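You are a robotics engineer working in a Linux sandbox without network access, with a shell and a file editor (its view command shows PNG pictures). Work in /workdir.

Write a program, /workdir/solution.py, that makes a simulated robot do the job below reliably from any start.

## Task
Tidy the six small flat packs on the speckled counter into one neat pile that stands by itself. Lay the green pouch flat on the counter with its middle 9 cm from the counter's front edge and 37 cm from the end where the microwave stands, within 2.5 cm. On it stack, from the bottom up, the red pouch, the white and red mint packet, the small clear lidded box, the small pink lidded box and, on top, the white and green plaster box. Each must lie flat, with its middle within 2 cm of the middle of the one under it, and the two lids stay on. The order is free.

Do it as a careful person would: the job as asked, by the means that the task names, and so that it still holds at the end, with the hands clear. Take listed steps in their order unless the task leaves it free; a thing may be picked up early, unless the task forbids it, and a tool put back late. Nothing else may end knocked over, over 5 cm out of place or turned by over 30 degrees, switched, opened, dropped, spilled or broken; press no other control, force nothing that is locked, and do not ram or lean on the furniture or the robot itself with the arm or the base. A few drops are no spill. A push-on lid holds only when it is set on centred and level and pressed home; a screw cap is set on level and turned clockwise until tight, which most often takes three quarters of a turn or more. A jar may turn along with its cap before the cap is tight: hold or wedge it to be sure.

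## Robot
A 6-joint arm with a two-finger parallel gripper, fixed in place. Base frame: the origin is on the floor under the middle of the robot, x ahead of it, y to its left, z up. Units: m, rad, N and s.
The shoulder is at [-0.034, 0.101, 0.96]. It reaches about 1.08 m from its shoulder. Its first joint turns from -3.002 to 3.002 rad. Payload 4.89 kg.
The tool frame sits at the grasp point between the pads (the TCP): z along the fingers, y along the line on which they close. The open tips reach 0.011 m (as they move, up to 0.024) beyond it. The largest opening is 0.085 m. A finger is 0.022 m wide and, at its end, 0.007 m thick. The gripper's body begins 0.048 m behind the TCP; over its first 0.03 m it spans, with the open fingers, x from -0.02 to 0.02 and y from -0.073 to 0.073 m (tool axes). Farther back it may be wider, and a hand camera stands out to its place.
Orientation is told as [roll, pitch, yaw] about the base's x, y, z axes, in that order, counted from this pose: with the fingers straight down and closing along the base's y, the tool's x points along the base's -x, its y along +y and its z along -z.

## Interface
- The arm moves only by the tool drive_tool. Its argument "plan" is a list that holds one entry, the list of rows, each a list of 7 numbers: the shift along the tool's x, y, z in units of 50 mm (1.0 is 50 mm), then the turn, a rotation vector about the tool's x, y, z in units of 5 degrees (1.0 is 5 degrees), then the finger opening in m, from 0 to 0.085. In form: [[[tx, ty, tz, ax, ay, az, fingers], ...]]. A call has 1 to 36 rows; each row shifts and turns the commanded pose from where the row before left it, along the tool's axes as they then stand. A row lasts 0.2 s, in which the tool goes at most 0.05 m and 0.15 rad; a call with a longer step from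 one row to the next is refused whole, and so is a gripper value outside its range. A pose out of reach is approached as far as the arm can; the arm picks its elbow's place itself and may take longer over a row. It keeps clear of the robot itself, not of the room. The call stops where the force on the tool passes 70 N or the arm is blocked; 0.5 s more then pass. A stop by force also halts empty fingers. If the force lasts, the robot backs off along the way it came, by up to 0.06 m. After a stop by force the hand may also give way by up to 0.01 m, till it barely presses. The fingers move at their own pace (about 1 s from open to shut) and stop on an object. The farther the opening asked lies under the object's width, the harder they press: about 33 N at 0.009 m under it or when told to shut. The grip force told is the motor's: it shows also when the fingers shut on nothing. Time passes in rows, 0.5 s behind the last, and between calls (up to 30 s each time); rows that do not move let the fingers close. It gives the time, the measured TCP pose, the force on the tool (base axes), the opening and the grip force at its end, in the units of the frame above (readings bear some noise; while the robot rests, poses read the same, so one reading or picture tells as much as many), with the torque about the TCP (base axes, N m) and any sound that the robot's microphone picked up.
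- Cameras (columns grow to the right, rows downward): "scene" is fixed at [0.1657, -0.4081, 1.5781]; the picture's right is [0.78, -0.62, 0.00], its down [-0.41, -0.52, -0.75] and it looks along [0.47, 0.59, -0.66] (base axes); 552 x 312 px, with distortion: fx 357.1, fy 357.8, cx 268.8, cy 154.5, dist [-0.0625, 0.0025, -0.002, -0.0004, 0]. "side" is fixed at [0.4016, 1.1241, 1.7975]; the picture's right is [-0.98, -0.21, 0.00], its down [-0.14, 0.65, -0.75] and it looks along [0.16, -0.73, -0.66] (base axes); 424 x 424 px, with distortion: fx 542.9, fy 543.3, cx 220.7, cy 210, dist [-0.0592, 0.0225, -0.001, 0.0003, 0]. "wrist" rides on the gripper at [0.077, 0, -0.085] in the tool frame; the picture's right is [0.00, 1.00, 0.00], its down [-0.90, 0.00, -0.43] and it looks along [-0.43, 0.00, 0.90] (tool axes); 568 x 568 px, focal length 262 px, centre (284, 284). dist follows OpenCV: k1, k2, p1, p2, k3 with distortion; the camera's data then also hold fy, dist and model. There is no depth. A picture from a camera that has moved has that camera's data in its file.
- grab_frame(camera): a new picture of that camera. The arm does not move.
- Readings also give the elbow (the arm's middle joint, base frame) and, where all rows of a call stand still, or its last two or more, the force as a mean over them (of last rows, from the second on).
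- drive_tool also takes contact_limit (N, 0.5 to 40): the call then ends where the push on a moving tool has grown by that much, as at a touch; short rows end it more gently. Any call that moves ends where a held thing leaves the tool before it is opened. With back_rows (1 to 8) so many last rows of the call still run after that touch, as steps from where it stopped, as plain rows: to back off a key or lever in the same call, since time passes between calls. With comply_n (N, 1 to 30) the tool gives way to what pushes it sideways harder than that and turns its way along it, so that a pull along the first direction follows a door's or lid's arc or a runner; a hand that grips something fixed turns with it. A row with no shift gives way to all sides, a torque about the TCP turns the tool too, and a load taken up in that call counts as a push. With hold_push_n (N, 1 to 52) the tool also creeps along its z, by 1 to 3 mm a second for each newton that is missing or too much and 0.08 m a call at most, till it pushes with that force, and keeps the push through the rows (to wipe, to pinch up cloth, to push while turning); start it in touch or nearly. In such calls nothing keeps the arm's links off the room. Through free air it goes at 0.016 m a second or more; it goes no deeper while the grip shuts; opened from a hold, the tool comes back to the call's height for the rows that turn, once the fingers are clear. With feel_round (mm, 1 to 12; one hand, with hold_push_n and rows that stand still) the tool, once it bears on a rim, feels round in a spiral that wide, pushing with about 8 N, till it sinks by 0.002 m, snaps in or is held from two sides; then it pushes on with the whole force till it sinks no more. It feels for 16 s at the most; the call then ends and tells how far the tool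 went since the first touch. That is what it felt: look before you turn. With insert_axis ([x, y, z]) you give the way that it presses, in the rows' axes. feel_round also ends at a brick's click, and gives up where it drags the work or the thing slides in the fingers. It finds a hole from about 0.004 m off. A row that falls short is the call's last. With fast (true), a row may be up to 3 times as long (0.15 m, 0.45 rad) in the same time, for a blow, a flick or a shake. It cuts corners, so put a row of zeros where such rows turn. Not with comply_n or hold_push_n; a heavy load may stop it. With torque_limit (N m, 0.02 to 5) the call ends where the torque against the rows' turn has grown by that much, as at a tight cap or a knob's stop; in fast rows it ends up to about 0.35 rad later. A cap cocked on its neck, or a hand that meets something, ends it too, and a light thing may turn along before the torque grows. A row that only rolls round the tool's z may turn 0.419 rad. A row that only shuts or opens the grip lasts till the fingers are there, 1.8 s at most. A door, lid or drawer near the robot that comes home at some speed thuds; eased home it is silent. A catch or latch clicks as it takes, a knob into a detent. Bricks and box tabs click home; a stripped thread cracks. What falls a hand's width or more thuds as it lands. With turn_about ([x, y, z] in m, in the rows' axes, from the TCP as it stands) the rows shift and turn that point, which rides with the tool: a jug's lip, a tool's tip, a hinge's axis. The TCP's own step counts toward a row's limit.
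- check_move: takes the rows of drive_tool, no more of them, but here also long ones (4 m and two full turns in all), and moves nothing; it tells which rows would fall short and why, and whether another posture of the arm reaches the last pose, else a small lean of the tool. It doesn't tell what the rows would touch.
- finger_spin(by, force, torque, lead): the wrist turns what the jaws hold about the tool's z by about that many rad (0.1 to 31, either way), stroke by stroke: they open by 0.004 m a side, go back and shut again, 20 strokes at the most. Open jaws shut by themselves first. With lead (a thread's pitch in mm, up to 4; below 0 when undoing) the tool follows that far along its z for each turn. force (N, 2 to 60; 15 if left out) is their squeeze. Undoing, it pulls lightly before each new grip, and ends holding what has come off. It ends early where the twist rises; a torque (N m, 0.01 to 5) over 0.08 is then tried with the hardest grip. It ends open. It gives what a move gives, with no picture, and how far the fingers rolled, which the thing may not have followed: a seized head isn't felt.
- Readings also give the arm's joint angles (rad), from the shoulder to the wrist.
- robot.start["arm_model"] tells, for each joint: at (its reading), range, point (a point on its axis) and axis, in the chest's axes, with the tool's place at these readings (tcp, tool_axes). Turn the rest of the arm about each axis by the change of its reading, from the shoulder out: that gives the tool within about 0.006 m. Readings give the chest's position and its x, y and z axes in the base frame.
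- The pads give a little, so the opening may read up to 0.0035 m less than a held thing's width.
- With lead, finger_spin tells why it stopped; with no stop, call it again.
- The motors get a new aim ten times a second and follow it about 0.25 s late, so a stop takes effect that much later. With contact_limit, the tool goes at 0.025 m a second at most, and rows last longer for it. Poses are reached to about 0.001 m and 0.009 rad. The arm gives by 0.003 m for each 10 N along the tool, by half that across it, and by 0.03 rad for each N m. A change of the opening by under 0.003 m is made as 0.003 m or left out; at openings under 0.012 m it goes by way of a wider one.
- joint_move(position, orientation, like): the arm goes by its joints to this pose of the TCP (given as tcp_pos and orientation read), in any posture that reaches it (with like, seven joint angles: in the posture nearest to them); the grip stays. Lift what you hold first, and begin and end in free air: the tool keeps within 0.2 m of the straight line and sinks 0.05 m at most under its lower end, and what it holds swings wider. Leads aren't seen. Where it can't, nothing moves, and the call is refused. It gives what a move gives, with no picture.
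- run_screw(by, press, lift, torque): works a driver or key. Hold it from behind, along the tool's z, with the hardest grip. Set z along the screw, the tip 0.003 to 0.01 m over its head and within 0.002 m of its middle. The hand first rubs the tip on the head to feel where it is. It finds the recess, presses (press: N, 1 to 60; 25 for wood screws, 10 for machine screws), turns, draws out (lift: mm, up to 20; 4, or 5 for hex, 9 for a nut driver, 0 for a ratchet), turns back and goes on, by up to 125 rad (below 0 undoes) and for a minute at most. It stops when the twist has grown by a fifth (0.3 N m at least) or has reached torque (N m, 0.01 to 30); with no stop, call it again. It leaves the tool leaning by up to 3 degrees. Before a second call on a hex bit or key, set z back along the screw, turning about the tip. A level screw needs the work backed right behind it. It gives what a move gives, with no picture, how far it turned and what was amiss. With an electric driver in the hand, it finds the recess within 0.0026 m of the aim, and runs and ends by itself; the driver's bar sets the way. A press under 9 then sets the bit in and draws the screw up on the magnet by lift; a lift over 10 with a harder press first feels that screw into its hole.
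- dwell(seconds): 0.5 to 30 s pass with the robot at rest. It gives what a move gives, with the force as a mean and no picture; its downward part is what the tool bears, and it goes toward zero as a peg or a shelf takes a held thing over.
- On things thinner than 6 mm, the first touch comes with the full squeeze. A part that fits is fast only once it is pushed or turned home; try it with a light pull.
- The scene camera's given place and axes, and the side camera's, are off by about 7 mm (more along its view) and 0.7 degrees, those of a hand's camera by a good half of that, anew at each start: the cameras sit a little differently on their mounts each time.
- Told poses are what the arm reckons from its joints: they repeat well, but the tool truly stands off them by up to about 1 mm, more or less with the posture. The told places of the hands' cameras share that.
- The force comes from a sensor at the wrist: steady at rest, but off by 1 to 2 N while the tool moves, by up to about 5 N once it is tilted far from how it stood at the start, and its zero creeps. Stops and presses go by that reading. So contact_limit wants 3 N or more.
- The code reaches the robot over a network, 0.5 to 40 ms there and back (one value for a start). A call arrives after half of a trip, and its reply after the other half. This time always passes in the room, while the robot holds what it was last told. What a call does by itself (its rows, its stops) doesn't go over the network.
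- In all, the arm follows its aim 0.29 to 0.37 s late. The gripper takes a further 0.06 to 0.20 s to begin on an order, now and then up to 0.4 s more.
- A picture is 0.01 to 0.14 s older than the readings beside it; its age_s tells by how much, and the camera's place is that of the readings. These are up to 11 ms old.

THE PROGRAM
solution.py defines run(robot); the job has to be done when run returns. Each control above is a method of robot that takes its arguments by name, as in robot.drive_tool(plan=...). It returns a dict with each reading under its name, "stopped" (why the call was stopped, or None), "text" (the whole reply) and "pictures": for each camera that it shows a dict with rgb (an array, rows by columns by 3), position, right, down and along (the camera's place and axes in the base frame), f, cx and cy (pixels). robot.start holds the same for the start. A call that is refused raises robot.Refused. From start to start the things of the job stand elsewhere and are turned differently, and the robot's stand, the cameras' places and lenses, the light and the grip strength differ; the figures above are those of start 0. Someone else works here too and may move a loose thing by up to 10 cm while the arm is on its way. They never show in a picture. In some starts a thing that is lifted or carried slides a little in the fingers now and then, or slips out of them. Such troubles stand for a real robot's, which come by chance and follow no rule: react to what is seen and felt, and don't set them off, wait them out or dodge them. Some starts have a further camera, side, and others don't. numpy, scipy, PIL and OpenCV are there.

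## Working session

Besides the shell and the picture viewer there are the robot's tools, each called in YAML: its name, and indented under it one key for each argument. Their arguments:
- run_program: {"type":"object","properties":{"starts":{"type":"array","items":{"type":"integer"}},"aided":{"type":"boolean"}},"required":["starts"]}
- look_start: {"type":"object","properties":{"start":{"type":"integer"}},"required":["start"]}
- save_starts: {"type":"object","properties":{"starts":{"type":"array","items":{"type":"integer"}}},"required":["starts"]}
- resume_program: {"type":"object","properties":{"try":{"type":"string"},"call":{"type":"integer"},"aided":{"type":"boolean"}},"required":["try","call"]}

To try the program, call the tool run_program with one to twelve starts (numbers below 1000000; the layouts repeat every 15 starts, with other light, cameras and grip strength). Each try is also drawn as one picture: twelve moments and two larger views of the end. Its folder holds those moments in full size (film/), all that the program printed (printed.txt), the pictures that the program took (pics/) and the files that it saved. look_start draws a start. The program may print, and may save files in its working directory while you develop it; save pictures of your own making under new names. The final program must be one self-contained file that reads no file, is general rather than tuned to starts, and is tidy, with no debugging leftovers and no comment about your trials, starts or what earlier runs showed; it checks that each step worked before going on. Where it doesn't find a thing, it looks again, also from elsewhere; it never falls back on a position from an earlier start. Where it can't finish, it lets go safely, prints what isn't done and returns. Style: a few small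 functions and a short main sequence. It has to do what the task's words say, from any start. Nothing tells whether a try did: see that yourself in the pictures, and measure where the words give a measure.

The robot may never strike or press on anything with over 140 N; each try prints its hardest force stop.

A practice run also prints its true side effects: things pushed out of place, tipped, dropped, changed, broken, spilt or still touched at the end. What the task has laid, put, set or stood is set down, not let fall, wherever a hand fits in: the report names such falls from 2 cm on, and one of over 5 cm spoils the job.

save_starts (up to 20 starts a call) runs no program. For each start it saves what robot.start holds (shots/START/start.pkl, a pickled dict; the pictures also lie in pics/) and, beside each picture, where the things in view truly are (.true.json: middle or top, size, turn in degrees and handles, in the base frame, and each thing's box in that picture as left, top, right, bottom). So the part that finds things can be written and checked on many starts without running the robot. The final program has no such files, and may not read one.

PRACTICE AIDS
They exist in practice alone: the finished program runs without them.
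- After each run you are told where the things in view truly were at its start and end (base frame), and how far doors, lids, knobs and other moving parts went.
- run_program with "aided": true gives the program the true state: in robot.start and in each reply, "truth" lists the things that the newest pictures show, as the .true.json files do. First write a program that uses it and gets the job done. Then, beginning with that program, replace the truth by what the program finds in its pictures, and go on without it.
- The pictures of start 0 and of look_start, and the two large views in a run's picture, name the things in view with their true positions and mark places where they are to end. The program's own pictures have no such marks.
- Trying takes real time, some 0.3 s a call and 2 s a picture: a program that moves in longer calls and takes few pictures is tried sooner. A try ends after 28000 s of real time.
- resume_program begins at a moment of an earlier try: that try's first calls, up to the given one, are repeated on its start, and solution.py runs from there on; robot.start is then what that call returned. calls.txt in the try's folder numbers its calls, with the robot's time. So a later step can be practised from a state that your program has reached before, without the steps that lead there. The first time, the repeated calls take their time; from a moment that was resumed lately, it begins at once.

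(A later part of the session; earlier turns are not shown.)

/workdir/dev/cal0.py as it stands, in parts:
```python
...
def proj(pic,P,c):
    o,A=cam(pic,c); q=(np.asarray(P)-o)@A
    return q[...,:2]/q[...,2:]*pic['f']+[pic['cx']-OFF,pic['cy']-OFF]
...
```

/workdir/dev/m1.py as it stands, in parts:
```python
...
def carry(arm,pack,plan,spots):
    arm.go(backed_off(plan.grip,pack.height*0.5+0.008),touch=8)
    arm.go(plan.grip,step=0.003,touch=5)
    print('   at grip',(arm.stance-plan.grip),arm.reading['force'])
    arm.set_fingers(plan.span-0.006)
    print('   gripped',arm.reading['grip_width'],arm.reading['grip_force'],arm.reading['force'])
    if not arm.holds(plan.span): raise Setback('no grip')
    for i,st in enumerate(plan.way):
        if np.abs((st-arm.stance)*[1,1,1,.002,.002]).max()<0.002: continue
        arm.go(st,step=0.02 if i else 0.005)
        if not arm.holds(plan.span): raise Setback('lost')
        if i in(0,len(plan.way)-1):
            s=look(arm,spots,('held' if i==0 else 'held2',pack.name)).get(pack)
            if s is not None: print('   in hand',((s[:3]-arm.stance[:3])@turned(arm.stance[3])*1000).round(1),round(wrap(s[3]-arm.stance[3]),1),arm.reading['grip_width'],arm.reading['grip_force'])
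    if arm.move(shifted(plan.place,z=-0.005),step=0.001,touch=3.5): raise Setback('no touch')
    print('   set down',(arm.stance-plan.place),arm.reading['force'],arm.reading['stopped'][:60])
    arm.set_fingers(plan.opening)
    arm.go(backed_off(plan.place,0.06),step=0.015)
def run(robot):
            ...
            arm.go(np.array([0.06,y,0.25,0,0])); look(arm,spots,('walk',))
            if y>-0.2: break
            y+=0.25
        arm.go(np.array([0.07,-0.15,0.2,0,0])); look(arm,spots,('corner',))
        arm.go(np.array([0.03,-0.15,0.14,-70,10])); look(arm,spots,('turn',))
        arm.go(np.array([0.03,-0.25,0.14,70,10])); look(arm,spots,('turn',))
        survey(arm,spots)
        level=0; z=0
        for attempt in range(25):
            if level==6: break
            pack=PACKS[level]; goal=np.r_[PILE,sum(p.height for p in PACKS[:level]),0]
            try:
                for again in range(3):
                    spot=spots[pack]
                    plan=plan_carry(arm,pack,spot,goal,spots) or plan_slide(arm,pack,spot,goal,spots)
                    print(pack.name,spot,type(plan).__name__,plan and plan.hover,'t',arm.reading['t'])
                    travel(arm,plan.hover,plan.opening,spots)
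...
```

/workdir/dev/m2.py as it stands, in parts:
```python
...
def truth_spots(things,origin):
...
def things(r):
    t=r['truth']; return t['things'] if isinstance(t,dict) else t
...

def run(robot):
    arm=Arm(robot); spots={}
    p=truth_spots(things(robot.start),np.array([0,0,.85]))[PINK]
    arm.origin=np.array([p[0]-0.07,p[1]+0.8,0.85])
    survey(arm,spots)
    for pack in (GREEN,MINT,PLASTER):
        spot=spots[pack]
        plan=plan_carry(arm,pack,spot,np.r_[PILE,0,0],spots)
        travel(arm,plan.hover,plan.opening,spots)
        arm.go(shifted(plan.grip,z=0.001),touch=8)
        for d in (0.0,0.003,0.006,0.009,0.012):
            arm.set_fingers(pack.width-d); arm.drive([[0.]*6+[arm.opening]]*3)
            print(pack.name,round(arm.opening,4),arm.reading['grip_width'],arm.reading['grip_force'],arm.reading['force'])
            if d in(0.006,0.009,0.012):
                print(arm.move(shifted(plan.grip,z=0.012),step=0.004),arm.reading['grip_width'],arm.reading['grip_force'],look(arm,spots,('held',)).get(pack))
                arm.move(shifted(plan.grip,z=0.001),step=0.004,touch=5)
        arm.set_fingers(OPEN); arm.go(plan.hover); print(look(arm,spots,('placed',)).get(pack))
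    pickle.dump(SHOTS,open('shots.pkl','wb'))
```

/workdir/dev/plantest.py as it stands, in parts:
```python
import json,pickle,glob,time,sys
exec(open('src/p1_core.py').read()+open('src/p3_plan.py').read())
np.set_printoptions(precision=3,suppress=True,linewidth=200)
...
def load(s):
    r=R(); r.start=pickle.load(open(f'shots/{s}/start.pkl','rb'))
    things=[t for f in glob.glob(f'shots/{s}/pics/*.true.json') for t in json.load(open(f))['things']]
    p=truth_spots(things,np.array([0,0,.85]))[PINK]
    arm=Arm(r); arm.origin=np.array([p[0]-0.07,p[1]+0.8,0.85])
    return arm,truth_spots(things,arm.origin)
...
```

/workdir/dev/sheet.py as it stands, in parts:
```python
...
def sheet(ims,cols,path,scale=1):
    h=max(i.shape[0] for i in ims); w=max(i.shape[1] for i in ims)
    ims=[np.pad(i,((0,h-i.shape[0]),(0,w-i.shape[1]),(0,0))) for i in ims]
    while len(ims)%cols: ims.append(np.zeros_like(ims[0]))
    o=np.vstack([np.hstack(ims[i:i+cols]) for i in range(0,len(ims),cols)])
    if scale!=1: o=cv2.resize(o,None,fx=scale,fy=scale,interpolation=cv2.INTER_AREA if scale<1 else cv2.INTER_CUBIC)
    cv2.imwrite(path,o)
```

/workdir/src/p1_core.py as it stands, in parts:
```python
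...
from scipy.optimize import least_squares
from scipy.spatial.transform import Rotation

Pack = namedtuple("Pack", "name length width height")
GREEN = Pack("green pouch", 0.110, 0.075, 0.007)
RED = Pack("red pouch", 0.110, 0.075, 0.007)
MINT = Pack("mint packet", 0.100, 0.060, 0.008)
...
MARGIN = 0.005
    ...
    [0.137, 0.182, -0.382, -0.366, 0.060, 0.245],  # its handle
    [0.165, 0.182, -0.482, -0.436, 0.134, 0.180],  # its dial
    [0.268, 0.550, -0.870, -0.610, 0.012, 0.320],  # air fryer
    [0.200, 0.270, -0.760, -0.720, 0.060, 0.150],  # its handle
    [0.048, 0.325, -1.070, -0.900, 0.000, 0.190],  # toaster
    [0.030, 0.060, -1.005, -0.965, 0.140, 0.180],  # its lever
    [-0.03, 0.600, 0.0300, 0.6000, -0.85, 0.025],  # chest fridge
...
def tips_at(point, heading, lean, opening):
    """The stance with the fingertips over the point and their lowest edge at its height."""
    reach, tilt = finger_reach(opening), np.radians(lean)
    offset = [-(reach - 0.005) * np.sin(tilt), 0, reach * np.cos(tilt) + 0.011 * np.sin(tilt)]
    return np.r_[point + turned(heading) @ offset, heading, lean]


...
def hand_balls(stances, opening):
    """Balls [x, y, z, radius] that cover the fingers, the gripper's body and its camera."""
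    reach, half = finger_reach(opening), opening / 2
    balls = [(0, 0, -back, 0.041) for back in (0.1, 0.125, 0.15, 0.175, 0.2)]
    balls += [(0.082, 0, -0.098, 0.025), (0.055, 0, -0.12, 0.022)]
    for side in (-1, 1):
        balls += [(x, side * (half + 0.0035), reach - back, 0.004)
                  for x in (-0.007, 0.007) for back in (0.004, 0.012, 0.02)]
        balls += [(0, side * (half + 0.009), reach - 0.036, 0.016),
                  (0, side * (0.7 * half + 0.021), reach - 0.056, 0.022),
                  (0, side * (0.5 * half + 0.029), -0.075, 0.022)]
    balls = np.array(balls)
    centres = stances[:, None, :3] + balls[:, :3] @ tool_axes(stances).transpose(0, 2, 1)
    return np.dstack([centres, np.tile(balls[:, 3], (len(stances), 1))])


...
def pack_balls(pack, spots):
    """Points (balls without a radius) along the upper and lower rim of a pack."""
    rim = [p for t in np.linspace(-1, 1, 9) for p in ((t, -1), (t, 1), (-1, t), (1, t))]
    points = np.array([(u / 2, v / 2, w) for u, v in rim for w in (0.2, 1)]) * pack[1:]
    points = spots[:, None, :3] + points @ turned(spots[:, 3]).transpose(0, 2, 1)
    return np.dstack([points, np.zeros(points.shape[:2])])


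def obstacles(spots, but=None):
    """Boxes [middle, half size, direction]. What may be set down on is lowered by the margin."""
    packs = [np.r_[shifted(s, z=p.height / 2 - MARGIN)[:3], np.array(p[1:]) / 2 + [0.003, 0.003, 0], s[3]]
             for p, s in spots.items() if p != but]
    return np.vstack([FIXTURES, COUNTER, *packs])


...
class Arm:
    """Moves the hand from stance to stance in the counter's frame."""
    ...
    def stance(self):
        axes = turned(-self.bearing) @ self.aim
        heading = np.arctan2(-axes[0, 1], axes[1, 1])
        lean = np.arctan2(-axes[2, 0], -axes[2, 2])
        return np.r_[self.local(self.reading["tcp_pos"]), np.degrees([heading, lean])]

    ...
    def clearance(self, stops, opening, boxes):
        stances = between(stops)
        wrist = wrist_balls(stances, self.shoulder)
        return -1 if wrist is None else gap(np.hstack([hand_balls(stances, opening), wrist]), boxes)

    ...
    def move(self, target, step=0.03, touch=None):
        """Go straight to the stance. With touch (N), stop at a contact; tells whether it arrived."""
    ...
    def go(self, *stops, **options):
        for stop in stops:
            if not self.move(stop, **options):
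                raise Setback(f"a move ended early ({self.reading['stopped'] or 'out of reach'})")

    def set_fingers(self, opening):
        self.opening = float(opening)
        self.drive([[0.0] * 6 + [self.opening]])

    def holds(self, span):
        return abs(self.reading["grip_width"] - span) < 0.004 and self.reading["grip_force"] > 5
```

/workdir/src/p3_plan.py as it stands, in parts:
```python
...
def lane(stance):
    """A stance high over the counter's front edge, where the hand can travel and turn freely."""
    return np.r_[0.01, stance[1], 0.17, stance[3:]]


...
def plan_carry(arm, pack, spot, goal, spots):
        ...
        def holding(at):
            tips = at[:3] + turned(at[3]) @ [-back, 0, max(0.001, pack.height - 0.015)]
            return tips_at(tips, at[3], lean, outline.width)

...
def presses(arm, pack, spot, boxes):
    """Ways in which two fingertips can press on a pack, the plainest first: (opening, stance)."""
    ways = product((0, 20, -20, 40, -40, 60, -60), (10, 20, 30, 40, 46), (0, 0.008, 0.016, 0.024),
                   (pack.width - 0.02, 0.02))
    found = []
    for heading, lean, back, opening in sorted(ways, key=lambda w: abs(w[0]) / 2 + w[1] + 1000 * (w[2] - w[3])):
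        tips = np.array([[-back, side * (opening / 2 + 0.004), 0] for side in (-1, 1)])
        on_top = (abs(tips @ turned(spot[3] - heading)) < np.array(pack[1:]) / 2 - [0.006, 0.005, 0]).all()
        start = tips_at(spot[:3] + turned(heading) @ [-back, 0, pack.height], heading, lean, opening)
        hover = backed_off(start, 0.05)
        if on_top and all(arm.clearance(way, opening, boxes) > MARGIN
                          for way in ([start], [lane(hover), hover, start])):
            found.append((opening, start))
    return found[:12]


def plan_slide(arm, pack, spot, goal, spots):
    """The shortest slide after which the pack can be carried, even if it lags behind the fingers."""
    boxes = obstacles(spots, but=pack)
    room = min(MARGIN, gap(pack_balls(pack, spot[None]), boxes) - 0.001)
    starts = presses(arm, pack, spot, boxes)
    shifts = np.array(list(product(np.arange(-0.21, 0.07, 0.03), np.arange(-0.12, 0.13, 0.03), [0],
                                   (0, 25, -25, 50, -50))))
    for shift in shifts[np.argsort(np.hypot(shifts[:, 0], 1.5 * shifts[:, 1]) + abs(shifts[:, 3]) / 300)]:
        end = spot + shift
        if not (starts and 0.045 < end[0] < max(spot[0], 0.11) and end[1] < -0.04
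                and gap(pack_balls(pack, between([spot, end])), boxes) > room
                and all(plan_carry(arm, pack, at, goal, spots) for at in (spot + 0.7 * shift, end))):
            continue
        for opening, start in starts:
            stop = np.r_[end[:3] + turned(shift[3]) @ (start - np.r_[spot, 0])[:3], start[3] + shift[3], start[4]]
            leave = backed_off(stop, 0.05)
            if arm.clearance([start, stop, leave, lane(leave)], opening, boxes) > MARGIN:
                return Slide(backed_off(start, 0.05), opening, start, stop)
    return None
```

run_program:
  starts: [4]
  aided: true

```text
start 4: the program ran to its end; ended at 125 s after 105 calls; force stops 0; side effects: none; picture: runs/006_start4/film.png
truly, at the start (base frame, m): kelp pouch middle [0.705, 0.549, 0.853], turned 180.0 degrees; kitchen counter top [0.738, -0.6, 0.85], turned -90.0 degrees; chilli pouch middle [0.718, 0.402, 0.853], turned 180.0 degrees; mint packet middle [0.684, 0.11, 0.854], turned 90.0 degrees; food box middle [0.72, -0.07, 0.864], turned 180.0 degrees; food box middle [0.72, -0.2, 0.861], turned 180.0 degrees; food box lid middle [0.72, -0.07, 0.882], turned 180.0 degrees; plaster box middle [0.851, -0.012, 0.859], turned -107.0 degrees; food box lid middle [0.72, -0.2, 0.876], turned 180.0 degrees; air fryer temperature dial middle [0.916, -0.095, 1.08], turned to 0.0 degrees (shut 0.0, open 270.0); microwave time dial middle [0.821, 0.141, 1.007], turned to -0.0 degrees (shut 0.0, open 330.0); air fryer timer dial middle [0.916, -0.185, 1.08], turned to 0.0 degrees (shut 0.0, open 270.0); microwave start button middle [0.83, 0.119, 0.899], slid to -0.0 (shut 0.0, open 0.002); microwave stop button middle [0.83, 0.163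, 0.899], slid to -0.0 (shut 0.0, open 0.002); toaster cancel button middle [0.703, -0.355, 0.888], slid to -0.0 (shut 0.0, open 0.002); toaster lever middle [0.809, -0.385, 0.976], slid to -0.0 (shut 0.0, open 0.076)
truly, at the end (base frame, m): kelp pouch middle [0.705, 0.548, 0.853], turned -180.0 degrees; chilli pouch middle [0.718, 0.402, 0.853], turned 180.0 degrees; mint packet middle [0.684, 0.11, 0.854], turned 90.0 degrees; food box middle [0.72, -0.07, 0.864], turned 180.0 degrees; food box middle [0.72, -0.2, 0.861], turned 180.0 degrees; food box lid middle [0.72, -0.07, 0.882], turned 180.0 degrees; plaster box middle [0.851, -0.012, 0.859], turned -107.0 degrees; food box lid middle [0.72, -0.2, 0.876], turned 180.0 degrees; microwave start button middle [0.83, 0.119, 0.899], slid to -0.0 (shut 0.0, open 0.002); microwave time dial middle [0.821, 0.141, 1.007], turned to -0.0 degrees (shut 0.0, open 330.0); microwave stop button middle [0.83, 0.163, 0.899], slid to -0.0 (shut 0.0, open 0.002); air fryer temperature dial middle [0.916, -0.095, 1.08], turned to 0.0 degrees (shut 0.0, open 270.0); air fryer basket middle [0.985, -0.14, 0.938], slid to 0.0 (shut 0.0, open 0.195); air fryer timer dial middle [0.916, -0.185, 1.08], turned to 0.0 degrees (shut 0.0, open 270.0); counter third drawer middle [0.845, -0.15, 0.724], slid to 0.0 (shut 0.0, open 0.37); counter second drawer middle [0.845, 0.15, 0.724], slid to 0.0 (shut 0.0, open 0.37)
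truly, parts that move: air fryer temperature dial turns from 0 (shut) to 270 (open) degrees: 0 at the start, 0 to 0 on the way, 0 at the end; microwave time dial turns from 0 (shut) to 330 (open) degrees: -0 at the start, -0 to -0 on the way, -0 at the end; air fryer timer dial turns from 0 (shut) to 270 (open) degrees: 0 at the start, 0 to 0 on the way, 0 at the end; microwave start button slides from 0 (shut) to 2 (open) mm: -0 at the start, -0 to -0 on the way, -0 at the end; microwave stop button slides from 0 (shut) to 2 (open) mm: -0 at the start, -0 to -0 on the way, -0 at the end; toaster cancel button slides from 0 (shut) to 2 (open) mm: -0 at the start, -0 to -0 on the way, -0 at the end; toaster lever slides from 0 (shut) to 76 (open) mm: -0 at the start, -0 to -0 on the way, -0 at the end; microwave door turns from 0 (shut) to 100 (open) degrees: 0 at the start, 0 to 0 on the way, 0 at the end
green pouch 0.075 0.0753 0.1 [-0.2, 0.3, 0.2]
green pouch 0.072 0.0725 1.3 [-0.3, 0.2, 1.3]
green pouch 0.069 0.0698 3.3 [0.0, 0.3, 1.7]
True 0.0694 3.1 [  0.056  -0.052   0.009 -90.   ]
green pouch 0.066 0.0679 3.5 [-0.6, -0.1, 0.5]
True 0.0679 4.2 [  0.055  -0.051   0.01  -90.   ]
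green pouch 0.063 0.0655 6.8 [0.0, 0.4, 2.0]
True 0.0651 6.4 [  0.054  -0.052   0.008 -90.   ]
[  0.055  -0.052   0.    -90.   ]
mint packet 0.06 0.0601 0.2 [-0.6, -0.1, 0.2]
mint packet 0.057 0.0601 19.1 [-0.4, 0.1, 0.6]
mint packet 0.054 0.0601 18.9 [-0.3, 0.0, 0.5]
True 0.0601 19.1 [ 0.034 -0.49   0.011  0.   ]
mint packet 0.051 0.0601 18.7 [-1.0, 0.3, -0.2]
True 0.0601 18.6 [ 0.034 -0.49   0.011  0.   ]
mint packet 0.048 0.0601 19.1 [-0.6, 0.2, 0.1]
True 0.0601 19.1 [ 0.034 -0.49   0.011  0.   ]
[ 0.034 -0.49   0.     0.   ]
plaster box 0.06 0.0601 0.0 [-0.5, 0.5, 0.3]
plaster box 0.057 0.0597 5.9 [-0.2, 0.3, 0.7]
plaster box 0.054 0.0593 12.6 [-0.5, 0.1, 0.3]
True 0.0593 12.5 [  0.202  -0.612   0.01  -17.   ]
plaster box 0.051 0.0589 20.0 [-0.1, 0.1, 0.2]
True 0.0589 19.7 [  0.201  -0.612   0.01  -17.   ]
plaster box 0.048 0.0589 19.1 [-0.5, 0.2, 2.3]
True 0.0589 19.9 [  0.201  -0.612   0.009 -17.   ]
[  0.201  -0.612   0.    -17.   ]
```

```bash
cd /workdir; python3 - <<'E'
s=open('src/p1_core.py').read()
i=s.index('Pack = namedtuple'); j=s.index('PACKS =')
s=s[:i]+'''

class Pack(namedtuple("Pack", "name length width height squeeze")):
    """A pack's outer size, and how far under its width the fingers are told to close."""

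    @property
    def half(self):
        return np.array([self.length, self.width, self.height]) / 2


GREEN = Pack("green pouch", 0.110, 0.075, 0.007, 0.009)
RED = Pack("red pouch", 0.110, 0.075, 0.007, 0.009)
MINT = Pack("mint packet", 0.100, 0.060, 0.008, 0.005)
CLEAR = Pack("clear box", 0.093, 0.078, 0.036, 0.005)
PINK = Pack("pink box", 0.083, 0.073, 0.030, 0.005)
PLASTER = Pack("plaster box", 0.075, 0.060, 0.018, 0.005)
'''+s[j:]
s=s.replace("import Rotation\n\n\n\nclass","import Rotation\n\n\nclass")
s=s.replace("np.array([(u / 2, v / 2, w) for u, v in rim for w in (0.2, 1)]) * pack[1:]","np.array([(u, v, w) for u, v in rim for w in (0.4, 2)]) * pack.half")
s=s.replace("np.array(p[1:]) / 2 + [0.003","p.half + [0.003")
s=s.replace('''abs(self.reading["grip_width"] - span) < 0.004 and self.reading["grip_force"] > 5''','''self.reading["grip_width"] < span + 0.003 and self.reading["grip_force"] > 1.5''')
open('src/p1_core.py','w').write(s)
s=open('src/p3_plan.py').read()
s=s.replace("np.array(pack[1:]) / 2 -","pack.half -")
s=s.replace("max(0.001, pack.height - 0.015)","max(0.0015, pack.height - 0.015)").replace("tips_at(tips, at[3], lean, outline.width)","tips_at(tips, at[3], lean, outline.width - pack.squeeze / 2)")
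open('src/p3_plan.py','w').write(s)
s=open('dev/m1.py').read()
s=s.replace("plan.span-0.006","plan.span-pack.squeeze").replace("range(25)","range(16)")
open('dev/m1.py','w').write(s)
E
cat src/p1_core.py src/p3_plan.py dev/m1.py > solution.py
```

```text
(no output)
```

run_program:
  starts: [1]
  aided: true

```text
start 1: the program ran to its end; ended at 531 s after 474 calls; force stops 0; side effects: microwave timer was changed; picture: runs/007_start1/film.png
truly, at the start (base frame, m): kelp pouch middle [0.697, 0.507, 0.853], turned 180.0 degrees; chilli pouch middle [0.708, 0.352, 0.853], turned 180.0 degrees; mint packet middle [0.741, 0.114, 0.854], turned 90.0 degrees; food box middle [0.67, -0.07, 0.864], turned 180.0 degrees; food box middle [0.67, -0.2, 0.861], turned 180.0 degrees; food box lid middle [0.67, -0.07, 0.882], turned 180.0 degrees; plaster box middle [0.831, -0.121, 0.859], turned -115.0 degrees; food box lid middle [0.67, -0.2, 0.876], turned 180.0 degrees; microwave time dial middle [0.771, 0.141, 1.007], turned to -0.0 degrees (shut 0.0, open 330.0); microwave door middle [0.796, 0.386, 1.001], turned to 0.0 degrees (shut 0.0, open 100.0); microwave stop button middle [0.78, 0.163, 0.899], slid to -0.0 (shut 0.0, open 0.002); microwave start button middle [0.78, 0.119, 0.899], slid to -0.0 (shut 0.0, open 0.002)
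truly, at the end (base frame, m): kelp pouch middle [0.683, 0.23, 0.853], turned -90.0 degrees; chilli pouch middle [0.682, 0.23, 0.86], turned -90.0 degrees; mint packet middle [0.741, 0.114, 0.854], turned 90.0 degrees; food box middle [0.67, -0.07, 0.864], turned 180.0 degrees; food box middle [0.67, -0.2, 0.861], turned 180.0 degrees; food box lid middle [0.67, -0.07, 0.882], turned 180.0 degrees; plaster box middle [0.831, -0.121, 0.859], turned -115.0 degrees; food box lid middle [0.67, -0.2, 0.876], turned 180.0 degrees; microwave time dial middle [0.771, 0.141, 1.007], turned to 259.7 degrees (shut 0.0, open 330.0); microwave stop button middle [0.78, 0.163, 0.899], slid to -0.0 (shut 0.0, open 0.002); microwave door middle [0.796, 0.386, 1.001], turned to 0.0 degrees (shut 0.0, open 100.0); microwave start button middle [0.78, 0.119, 0.899], slid to -0.0 (shut 0.0, open 0.002); counter second drawer middle [0.795, 0.15, 0.724], slid to 0.0 (shut 0.0, open 0.37); air fryer temperature dial middle [0.866, -0.095, 1.08], turned to 0.0 degrees (shut 0.0, open 270.0); microwave turntable middle [0.977, 0.377, 0.898], turned to 0.0 degrees (shut 0.0, open 90.0); counter first drawer middle [0.795, 0.45, 0.724], slid to 0.0 (shut 0.0, open 0.37)
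truly, parts that move: microwave time dial turns from 0 (shut) to 330 (open) degrees: -0 at the start, -0 to 262.1 on the way, 259.7 at the end; microwave door turns from 0 (shut) to 100 (open) degrees: 0 at the start, 0 to 0 on the way, 0 at the end; microwave stop button slides from 0 (shut) to 2 (open) mm: -0 at the start, -0 to -0 on the way, -0 at the end; microwave start button slides from 0 (shut) to 2 (open) mm: -0 at the start, -0 to -0 on the way, -0 at the end; microwave turntable turns from 0 (shut) to 90 (open) degrees: 0 at the start, 0 to 0 on the way, 0 at the end; counter second drawer slides from 0 (shut) to 370 (open) mm: 0 at the start, 0 to 0 on the way, 0 at the end; counter first drawer slides from 0 (shut) to 370 (open) mm: 0 at the start, 0 to 0 on the way, 0 at the end; air fryer temperature dial turns from 0 (shut) to 270 (open) degrees: 0 at the start, 0 to 0 on the way, 0 at the end
nt packet [ 0.141 -0.486  0.     0.   ] Slide [ 0.1212 -0.486   0.082   0.     10.    ] t 345.8
SETBACK a move ended early (stopped in row 1: the force on the tool changed by as much as was asked; the commanded pose now lies on the row's line, as far along as the tool got) t: 348.8 [ 0.1222 -0.4866  0.0797 -0.     10.    ] 0.0399
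mint packet [ 0.141 -0.486  0.     0.   ] Slide [ 0.1212 -0.486   0.082   0.     10.    ] t 368.9
mint packet [ 0.141 -0.486  0.     0.   ] Slide [ 0.1212 -0.486   0.082   0.     10.    ] t 373.7
SETBACK a move ended early (stopped in row 1: the force on the tool changed by as much as was asked; the commanded pose now lies on the row's line, as far along as the tool got) t: 376.9 [ 0.1228 -0.4856  0.0733 -0.     10.    ] 0.0403
mint packet [ 0.141 -0.486  0.     0.   ] Slide [ 0.1212 -0.486   0.082   0.     10.    ] t 399.8
mint packet [ 0.141 -0.486  0.     0.   ] Slide [ 0.1212 -0.486   0.082   0.     10.    ] t 404.6
SETBACK a move ended early (stopped in row 2: the force on the tool changed by as much as was asked; the commanded pose now lies on the row's line, as far along as the tool got) t: 408.3 [ 0.1236 -0.4859  0.0638 -0.     10.    ] 0.0403
mint packet [ 0.141 -0.486  0.     0.   ] Slide [ 0.1212 -0.486   0.082   0.     10.    ] t 431.5
mint packet [ 0.141 -0.486  0.     0.   ] Slide [ 0.1212 -0.486   0.082   0.     10.    ] t 436.3
SETBACK a move ended early (stopped in row 1: the force on the tool changed by as much as was asked; the commanded pose now lies on the row's line, as far along as the tool got) t: 439.7 [ 0.1229 -0.4859  0.0699 -0.     10.    ] 0.0403
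mint packet [ 0.141 -0.486  0.     0.   ] Slide [ 0.1212 -0.486   0.082   0.     10.    ] t 462.3
mint packet [ 0.141 -0.486  0.     0.   ] Slide [ 0.1212 -0.486   0.082   0.     10.    ] t 467.1
SETBACK a move ended early (stopped in row 2: the force on the tool changed by as much as was asked; the commanded pose now lies on the row's line, as far along as the tool got) t: 470.9 [ 0.1243 -0.4854  0.0594 -0.     10.    ] 0.0399
mint packet [ 0.141 -0.486  0.     0.   ] Slide [ 0.1212 -0.486   0.082   0.     10.    ] t 494.2
mint packet [ 0.141 -0.486  0.     0.   ] Slide [ 0.1212 -0.486   0.082   0.     10.    ] t 499.0
SETBACK a move ended early (stopped in row 2: the force on the tool changed by as much as was asked; the commanded pose now lies on the row's line, as far along as the tool got) t: 502.7 [ 0.1236 -0.4857  0.0635 -0.     10.    ] 0.0399
LEVEL 2
```

```bash
cd /workdir; head -32 runs/007_start1/printed.txt | cut -c1-170; cat > dev/ov2.py <<'E'
import sys;sys.path.insert(0,'dev')
from cal0 import *; from sheet import sheet
S=pickle.load(open('runs/002_start0/shots.pkl','rb')); c=np.load('dev/c0.npy')
def crop(s,P,curves,r=45,k=5):
    u=proj(s,np.array(P),c).astype(int)
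    im=cv2.resize(s['rgb'][:,:,::-1],None,fx=k,fy=k,interpolation=cv2.INTER_CUBIC); im=(255*(im/255.)**0.7).astype(np.uint8)
    for Q,col in curves: cv2.polylines(im,[((proj(s,Q,c)+.5)*k-.5).round().astype(np.int32)],False,col,1)
    return im[max(0,(u[1]-r)*k):(u[1]+r)*k,max(0,(u[0]-r)*k):(u[0]+r)*k][::-1,::-1]
t=np.linspace(0,6.3,40)
circ=lambda x,r:np.c_[x+0*t,0.141+r*np.cos(t),1.007+r*np.sin(t)]
cur=[(circ(0.732,.021),(0,255,0)),(circ(0.706,.019),(0,255,255)),(circ(0.698,.019),(0,0,255))]
rect=lambda y:np.array([[0.83,y,0.91],[0.75,y,0.91],[0.75,y,1.0],[0.83,y,1.0]])
cur2=[(rect(-0.122),(0,255,255)),(rect(-0.158),(0,255,0))]
sheet([crop(S[i],[0.72,0.141,1.007],cur) for i in (6,8,12,10)]+[crop(S[i],[0.78,-0.14,0.955],cur2,r=45) for i in (11,7,5,2)],4,'v/a.png')
E
python3 dev/ov2.py
```

```text
green pouch [  0.097  -0.093   0.    -90.   ] Carry [  0.097   -0.0868   0.0781 -90.       5.    ] t 39.3
green pouch [  0.097  -0.093   0.    -90.   ] Carry [  0.097   -0.0868   0.0781 -90.       5.    ] t 49.1
   at grip [0.     0.0008 0.0002 0.     0.    ] [0.5, 0.3, -0.3]
   gripped 0.0712 3.0 [-0.5, -0.2, 4.4]
   in hand [  2.1   0.4 -19.6] 0.0 0.0676 4.4
   in hand [  1.5  -0.8 -19.4] 0.0 0.0676 3.9
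   set down [ 0.0001  0.0003  0.0007 -0.      0.    ] [-0.4, -1.1, 0.4] stopped in row 22: the force on the tool changed by as much 
   placed [ 0.001 -0.     0.     0.   ]
red pouch [  0.108  -0.248   0.    -90.   ] Slide [ 0.0966 -0.248   0.0782  0.     10.    ] t 77.8
red pouch [  0.108  -0.248   0.    -90.   ] Slide [ 0.0966 -0.248   0.0782  0.     10.    ] t 81.5
   press depth 0.0006 [-0.4, 0.4, 2.1]
   slid [0.3, -1.3, 4.1]
   lag [0.002 0.    0.    0.   ]
red pouch [  0.08   -0.248   0.    -90.   ] Carry [  0.08    -0.2418   0.0781 -90.       5.    ] t 94.2
red pouch [  0.08   -0.248   0.    -90.   ] Carry [  0.08    -0.2418   0.0781 -90.       5.    ] t 99.9
   at grip [ 0.0001 -0.0002  0.0006  0.      0.    ] [0.4, 0.7, -0.1]
   gripped 0.0725 10.3 [0.1, 0.0, -0.4]
   in hand [  1.   -0.1 -19.9] 0.0 0.0655 6.3
   in hand [  0.3  -0.1 -20.2] 0.0 0.0655 6.3
   set down [ 0.0001  0.0001  0.0009 -0.      0.    ] [0.1, 0.1, 0.2] stopped in row 17: the force on the tool changed by as much 
   placed [-0.    -0.    -0.001  0.   ]
mint packet [ 0.141 -0.486  0.     0.   ] Slide [ 0.1212 -0.486   0.082   0.     10.    ] t 124.6
mint packet [ 0.141 -0.486  0.     0.   ] Slide [ 0.1212 -0.486   0.082   0.     10.    ] t 128.2
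SETBACK a move ended early (stopped in row 2: the force on the tool changed by as much as was asked; the commanded pose now lies on the row's line, as far along as the to
mint packet [ 0.141 -0.486  0.     0.   ] Slide [ 0.1212 -0.486   0.082   0.     10.    ] t 155.4
mint packet [ 0.141 -0.486  0.     0.   ] Slide [ 0.1212 -0.486   0.082   0.     10.    ] t 160.2
SETBACK a move ended early (stopped in row 1: the force on the tool changed by as much as was asked; the commanded pose now lies on the row's line, as far along as the to
mint packet [ 0.141 -0.486  0.     0.   ] Slide [ 0.1212 -0.486   0.082   0.     10.    ] t 186.4
mint packet [ 0.141 -0.486  0.     0.   ] Slide [ 0.1212 -0.486   0.082   0.     10.    ] t 191.2
SETBACK a move ended early (stopped in row 2: the force on the tool changed by as much as was asked; the commanded pose now lies on the row's line, as far along as the to
mint packet [ 0.141 -0.486  0.     0.   ] Slide [ 0.1212 -0.486   0.082   0.     10.    ] t 218.2
mint packet [ 0.141 -0.486  0.     0.   ] Slide [ 0.1212 -0.486   0.082   0.     10.    ] t 223.0
```

View /workdir/v/a.png

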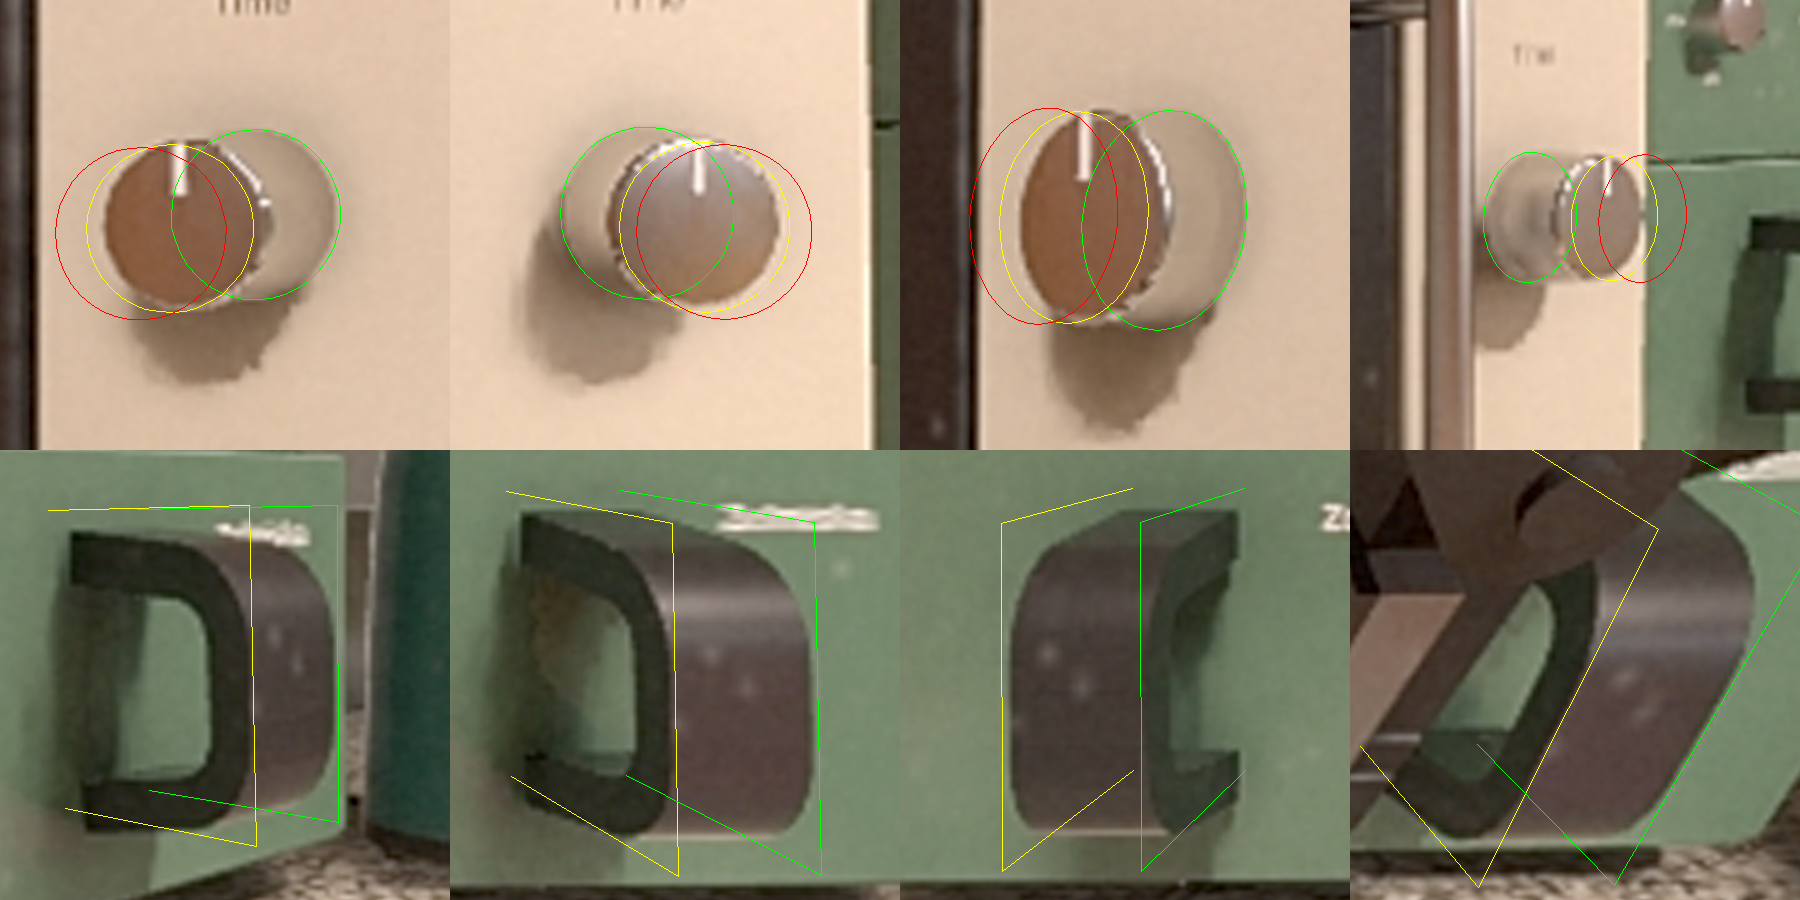

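```bash
cd /workdir; python3 - <<'E'
s=open('dev/m1.py').read()
i=s.index('def run(robot)')
open('dev/m2.py','w').write(s[:i]+'''
def run(robot):
    arm=Arm(robot); spots={}
    p=truth_spots(things(robot.start),np.array([0,0,.85]))[PINK]
    arm.origin=np.array([p[0]-0.07,p[1]+0.8,0.85])
    arm.go(lane(arm.stance))
    for heading,opening,x0,zs in ((0,.04,.115,(0.27,0.24,0.22,0.2,0.18,0.16,0.13,0.1)),(45,.04,.11,(0.24,0.2,0.16)),(90,.04,.1,(0.27,0.24,0.2,0.16)),(90,.085,.09,(0.28,0.26,0.24,0.2)),(170,.04,.05,(0.2,0.16))):
        arm.go(np.array([0.03,-0.25,0.28,heading,0])); arm.set_fingers(opening)
        for z in zs:
            arm.go(np.array([x0,-0.25,z,heading,0]),touch=6)
            arm.move(np.array([0.18,-0.25,z,heading,0]),step=0.002,touch=3.5)
            print(heading,opening,'up to',round(0.29-z,3),'extent',round(0.182-arm.stance[0],4),arm.reading['force'])
            arm.go(np.array([x0,-0.25,z,heading,0]))
    arm.go(np.array([0.03,-0.25,0.2,0,0]))
    for lean in (45,52,60):
        arm.go(np.array([0.12,-0.33,0.075,0,lean]))
        arm.move(np.array([0.12,-0.33,0.0,0,lean]),step=0.002,touch=3.5)
        print(lean,arm.stance,tips_at(np.zeros(3),0,lean,0.04)[2],arm.reading['ft_torque'],'camera z',arm.stance[2]+0.085*np.cos(np.radians(lean))-0.077*np.sin(np.radians(lean)))
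        arm.go(np.array([0.12,-0.33,0.075,0,lean]))
''')
E
cat src/p1_core.py src/p3_plan.py dev/m2.py > solution.py
```

```text
(no output)
```

run_program:
  starts: [4]
  aided: true

```text
start 4: the program ran to its end; ended at 200 s after 84 calls; force stops 0; side effects: none; picture: runs/008_start4/film.png
truly, at the start (base frame, m): kelp pouch middle [0.705, 0.549, 0.853], turned 180.0 degrees; kitchen counter top [0.738, -0.6, 0.85], turned -90.0 degrees; chilli pouch middle [0.718, 0.402, 0.853], turned 180.0 degrees; mint packet middle [0.684, 0.11, 0.854], turned 90.0 degrees; food box middle [0.72, -0.07, 0.864], turned 180.0 degrees; food box middle [0.72, -0.2, 0.861], turned 180.0 degrees; food box lid middle [0.72, -0.07, 0.882], turned 180.0 degrees; plaster box middle [0.851, -0.012, 0.859], turned -107.0 degrees; food box lid middle [0.72, -0.2, 0.876], turned 180.0 degrees; air fryer temperature dial middle [0.916, -0.095, 1.08], turned to 0.0 degrees (shut 0.0, open 270.0); microwave time dial middle [0.821, 0.141, 1.007], turned to -0.0 degrees (shut 0.0, open 330.0); air fryer timer dial middle [0.916, -0.185, 1.08], turned to 0.0 degrees (shut 0.0, open 270.0); microwave start button middle [0.83, 0.119, 0.899], slid to -0.0 (shut 0.0, open 0.002); microwave stop button middle [0.83, 0.163, 0.899], slid to -0.0 (shut 0.0, open 0.002); toaster cancel button middle [0.703, -0.355, 0.888], slid to -0.0 (shut 0.0, open 0.002); toaster lever middle [0.809, -0.385, 0.976], slid to -0.0 (shut 0.0, open 0.076)
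truly, at the end (base frame, m): kelp pouch middle [0.705, 0.549, 0.853], turned 180.0 degrees; kitchen counter top [0.738, -0.6, 0.85], turned -90.0 degrees; chilli pouch middle [0.718, 0.402, 0.853], turned 180.0 degrees; mint packet middle [0.684, 0.11, 0.854], turned 90.0 degrees; food box middle [0.72, -0.07, 0.864], turned 180.0 degrees; food box middle [0.72, -0.2, 0.861], turned 180.0 degrees; food box lid middle [0.72, -0.07, 0.882], turned 180.0 degrees; plaster box middle [0.851, -0.012, 0.859], turned -107.0 degrees; food box lid middle [0.72, -0.2, 0.876], turned 180.0 degrees; microwave stop button middle [0.83, 0.163, 0.899], slid to -0.0 (shut 0.0, open 0.002); microwave door middle [0.846, 0.386, 1.001], turned to -0.0 degrees (shut 0.0, open 100.0); microwave time dial middle [0.821, 0.141, 1.007], turned to -0.0 degrees (shut 0.0, open 330.0); microwave start button middle [0.83, 0.119, 0.899], slid to -0.0 (shut 0.0, open 0.002); counter second drawer middle [0.845, 0.15, 0.724], slid to 0.0 (shut 0.0, open 0.37); microwave turntable middle [1.027, 0.377, 0.898], turned to 0.0 degrees (shut 0.0, open 90.0); counter first drawer middle [0.845, 0.45, 0.724], slid to 0.0 (shut 0.0, open 0.37)
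truly, parts that move: air fryer temperature dial turns from 0 (shut) to 270 (open) degrees: 0 at the start, 0 to 0 on the way, 0 at the end; microwave time dial turns from 0 (shut) to 330 (open) degrees: -0 at the start, -0 to -0 on the way, -0 at the end; air fryer timer dial turns from 0 (shut) to 270 (open) degrees: 0 at the start, 0 to 0 on the way, 0 at the end; microwave start button slides from 0 (shut) to 2 (open) mm: -0 at the start, -0 to -0 on the way, -0 at the end; microwave stop button slides from 0 (shut) to 2 (open) mm: -0 at the start, -0 to -0 on the way, -0 at the end; toaster cancel button slides from 0 (shut) to 2 (open) mm: -0 at the start, -0 to -0 on the way, -0 at the end; toaster lever slides from 0 (shut) to 76 (open) mm: -0 at the start, -0 to -0 on the way, -0 at the end; air fryer basket slides from 0 (shut) to 195 (open) mm: 0 at the start, 0 to 0 on the way, 0 at the end
0 0.04 up to 0.02 extent 0.026 [-0.8, 0.4, -0.6]
0 0.04 up to 0.05 extent 0.0166 [-4.7, -0.4, -0.3]
0 0.04 up to 0.07 extent 0.0186 [-2.0, -0.5, 0.0]
0 0.04 up to 0.09 extent 0.0526 [-0.8, 0.4, 0.2]
0 0.04 up to 0.11 extent 0.0525 [-1.5, 0.0, -0.4]
0 0.04 up to 0.13 extent 0.0525 [-0.6, 0.3, -0.4]
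0 0.04 up to 0.16 extent 0.0524 [-0.6, -0.1, -0.2]
0 0.04 up to 0.19 extent 0.0526 [-1.6, -0.2, -0.5]
45 0.04 up to 0.05 extent 0.0488 [-1.0, 0.3, -0.3]
45 0.04 up to 0.09 extent 0.0549 [-1.1, -0.4, -0.6]
45 0.04 up to 0.13 extent 0.0549 [-0.7, 0.2, -0.8]
90 0.04 up to 0.02 extent 0.0347 [-2.9, -0.5, 0.6]
90 0.04 up to 0.05 extent 0.0579 [-2.2, -0.3, 0.7]
90 0.04 up to 0.09 extent 0.0663 [-0.6, -0.1, -0.4]
90 0.04 up to 0.13 extent 0.0664 [-0.5, -0.1, -0.3]
90 0.085 up to 0.01 extent 0.0557 [-2.3, 0.3, -0.6]
90 0.085 up to 0.03 extent 0.0568 [-3.0, -0.6, 0.0]
90 0.085 up to 0.05 extent 0.0737 [-0.5, 0.3, 0.1]
90 0.085 up to 0.09 extent 0.0734 [-2.4, -0.1, -0.8]
170 0.04 up to 0.09 extent 0.0882 [-1.2, 0.5, -0.6]
170 0.04 up to 0.13 extent 0.0962 [-1.2, 0.3, 0.0]
45 [ 0.1209 -0.3304  0.0234 -0.     45.    ] 0.02361736649163069 [-0.18, -0.27, -0.16] camera z 0.02905685424949237
52 [ 0.1207 -0.3295  0.0223 -0.     52.    ] 0.02245893533696869 [-0.17, -0.41, -0.19] camera z 0.013954397374963345
60 [ 0.1204 -0.3296  0.0331 -0.     60.    ] 0.020726279441628824 [-0.16, -0.33, -0.28] camera z 0.00891604390859825
```

```bash
cd /workdir; python3 - <<'E'
s=open('src/p1_core.py').read()
i=s.index('    balls = [(0, 0, -back, 0.041)'); j=s.index('    balls = np.array(balls)')
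s=s[:i]+'''    balls = [(0, 0, -back, 0.054) for back in (0.125, 0.15, 0.175, 0.2)]
    balls += [(0.04 * np.cos(a), 0.04 * np.sin(a), -0.085, 0.015) for a in np.radians(range(0, 360, 20))]
    for side in (-1, 1):
        for x in (-1, 1):
            balls += [(0.007 * x, side * (half + 0.0035), reach - back, 0.004) for back in (0.004, 0.011)]
            balls += [(0.005 * x, side * (half + 0.007), reach - back, 0.008) for back in (0.02, 0.03)]
        balls += [(0, side * (0.8 * half + 0.011), reach - 0.048, 0.017),
                  (0, side * (0.7 * half + 0.026), -0.05, 0.019),
                  (0, side * (0.3 * half + 0.042), -0.072, 0.019),
                  (0.078, side * 0.008, -0.1, 0.019)]
'''+s[j:]
s=s.replace("[0.165, 0.182, -0.482, -0.436, 0.134, 0.180],","[0.154, 0.182, -0.482, -0.436, 0.134, 0.180],")
s=s.replace("    [0.268, 0.550","    [0.176, 0.182, -0.500, -0.418, 0.038, 0.060],  # its buttons\n    [0.268, 0.550")
s=s.replace("[0.200, 0.270, -0.760, -0.720, 0.060, 0.150],  # its handle\n","[0.200, 0.270, -0.760, -0.720, 0.058, 0.148],  # its handle\n    [0.250, 0.270, -0.805, -0.675, 0.210, 0.250],  # its dials\n")
s=s.replace("[0.030, 0.060, -1.005, -0.965, 0.140, 0.180],  # its lever","[0.025, 0.060, -1.040, -0.945, 0.020, 0.180],  # its controls")
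open('src/p1_core.py','w').write(s)
s=open('src/p3_plan.py').read()
s=s.replace("(10, 20, 30, 40, 46)","(10, 20, 30, 40, 48, 55)")
s=s.replace("if arm.clearance([start, stop, leave, lane(leave)], opening, boxes) > MARGIN","if arm.clearance([start, stop, leave, lane(leave)], opening, boxes) > MARGIN")
open('src/p3_plan.py','w').write(s)
E
python3 dev/plantest.py | grep -v pouch | cut -c1-170;  python3 dev/plantest.py | grep None; cat src/p1_core.py src/p3_plan.py dev/m1.py > solution.py
```

```text
start 0 [0.55 0.6  0.85]
start 1 [0.6  0.6  0.85]
   mint packet [ 0.141 -0.486  0.     0.   ] Slide (array([ 0.127, -0.486,  0.033,  0.   , 20.   ]), array([-0.03,  0.  ,  0.  ,  0.  ,  0.  ])) 0.17
   plaster box [  0.231  -0.721   0.    -25.   ] Slide (array([ 0.192, -0.721,  0.04 ,  0.   , 55.   ]), array([-0.06,  0.  ,  0.  ,  0.  ,  0.  ])) 0.13
start 2 [0.55 0.6  0.85]
   mint packet [ 0.092 -0.586  0.     0.   ] Slide (array([ 0.089, -0.586,  0.032,  0.   , 10.   ]), array([0.  , 0.03, 0.  , 0.  , 0.  ])) 0.2
   plaster box [ 0.121 -0.469  0.     3.   ] Slide (array([ 0.115, -0.471,  0.043, 20.   , 20.   ]), array([-0.03, -0.03,  0.  ,  0.  ,  0.  ])) 0.14
start 3 [0.55 0.55 0.85]
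   mint packet [ 0.047 -0.575  0.     0.   ] Slide (array([ 0.044, -0.575,  0.032,  0.   , 10.   ]), array([0.  , 0.03, 0.  , 0.  , 0.  ])) 0.22
start 4 [0.65 0.6  0.85]
start 5 [0.65 0.55 0.85]
   mint packet [ 0.176 -0.713  0.     0.   ] NoneType None 0.27
   plaster box [ 0.227 -0.603  0.    63.   ] Slide (array([ 0.224, -0.603,  0.042,  0.   , 10.   ]), array([-0.03,  0.  ,  0.  ,  0.  ,  0.  ])) 0.18
start 6 [0.55 0.6  0.85]
   plaster box [  0.229  -0.716   0.    -28.   ] Slide (array([  0.204,  -0.695,   0.044, -40.   ,  30.   ]), array([-0.03,  0.03,  0.  ,  0.  ,  0.  ])) 0.12
start 7 [0.6  0.6  0.85]
   plaster box [  0.208  -0.722   0.    -17.   ] Slide (array([  0.197,  -0.718,   0.042, -20.   ,  40.   ]), array([-0.03,  0.  ,  0.  ,  0.  ,  0.  ])) 0.17
start 8 [0.6  0.6  0.85]
   plaster box [  0.228  -0.609   0.    -11.   ] Slide (array([ 0.222, -0.609,  0.043,  0.   , 20.   ]), array([-0.03,  0.  ,  0.  ,  0.  ,  0.  ])) 0.28
start 9 [0.6  0.6  0.85]
start 10 [0.4  0.8  0.85]
   plaster box [ 0.25  -0.563  0.    62.   ] Slide (array([ 0.232, -0.57 ,  0.042, 20.   , 40.   ]), array([-0.06, -0.03,  0.  ,  0.  ,  0.  ])) 0.23
start 11 [0.6  0.6  0.85]
   plaster box [ 0.205 -0.576  0.    16.   ] Carry (array([ 0.199, -0.578,  0.025, 16.   , 25.   ]), 0.06) 0.01
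start 12 [0.6  0.6  0.85]
start 13 [0.6  0.55 0.85]
   plaster box [  0.229  -0.571   0.    -90.   ] Slide (array([ 0.221, -0.578,  0.042, 40.   , 10.   ]), array([-0.03,  0.  ,  0.  ,  0.  ,  0.  ])) 0.16
start 14 [0.6  0.55 0.85]
   plaster box [  0.195  -0.793   0.    -33.   ] Slide (array([ 0.181, -0.793,  0.043,  0.   , 20.   ]), array([-0.03,  0.  ,  0.  ,  0.  ,  0.  ])) 0.17
   mint packet [ 0.176 -0.713  0.     0.   ] NoneType None 0.29
```

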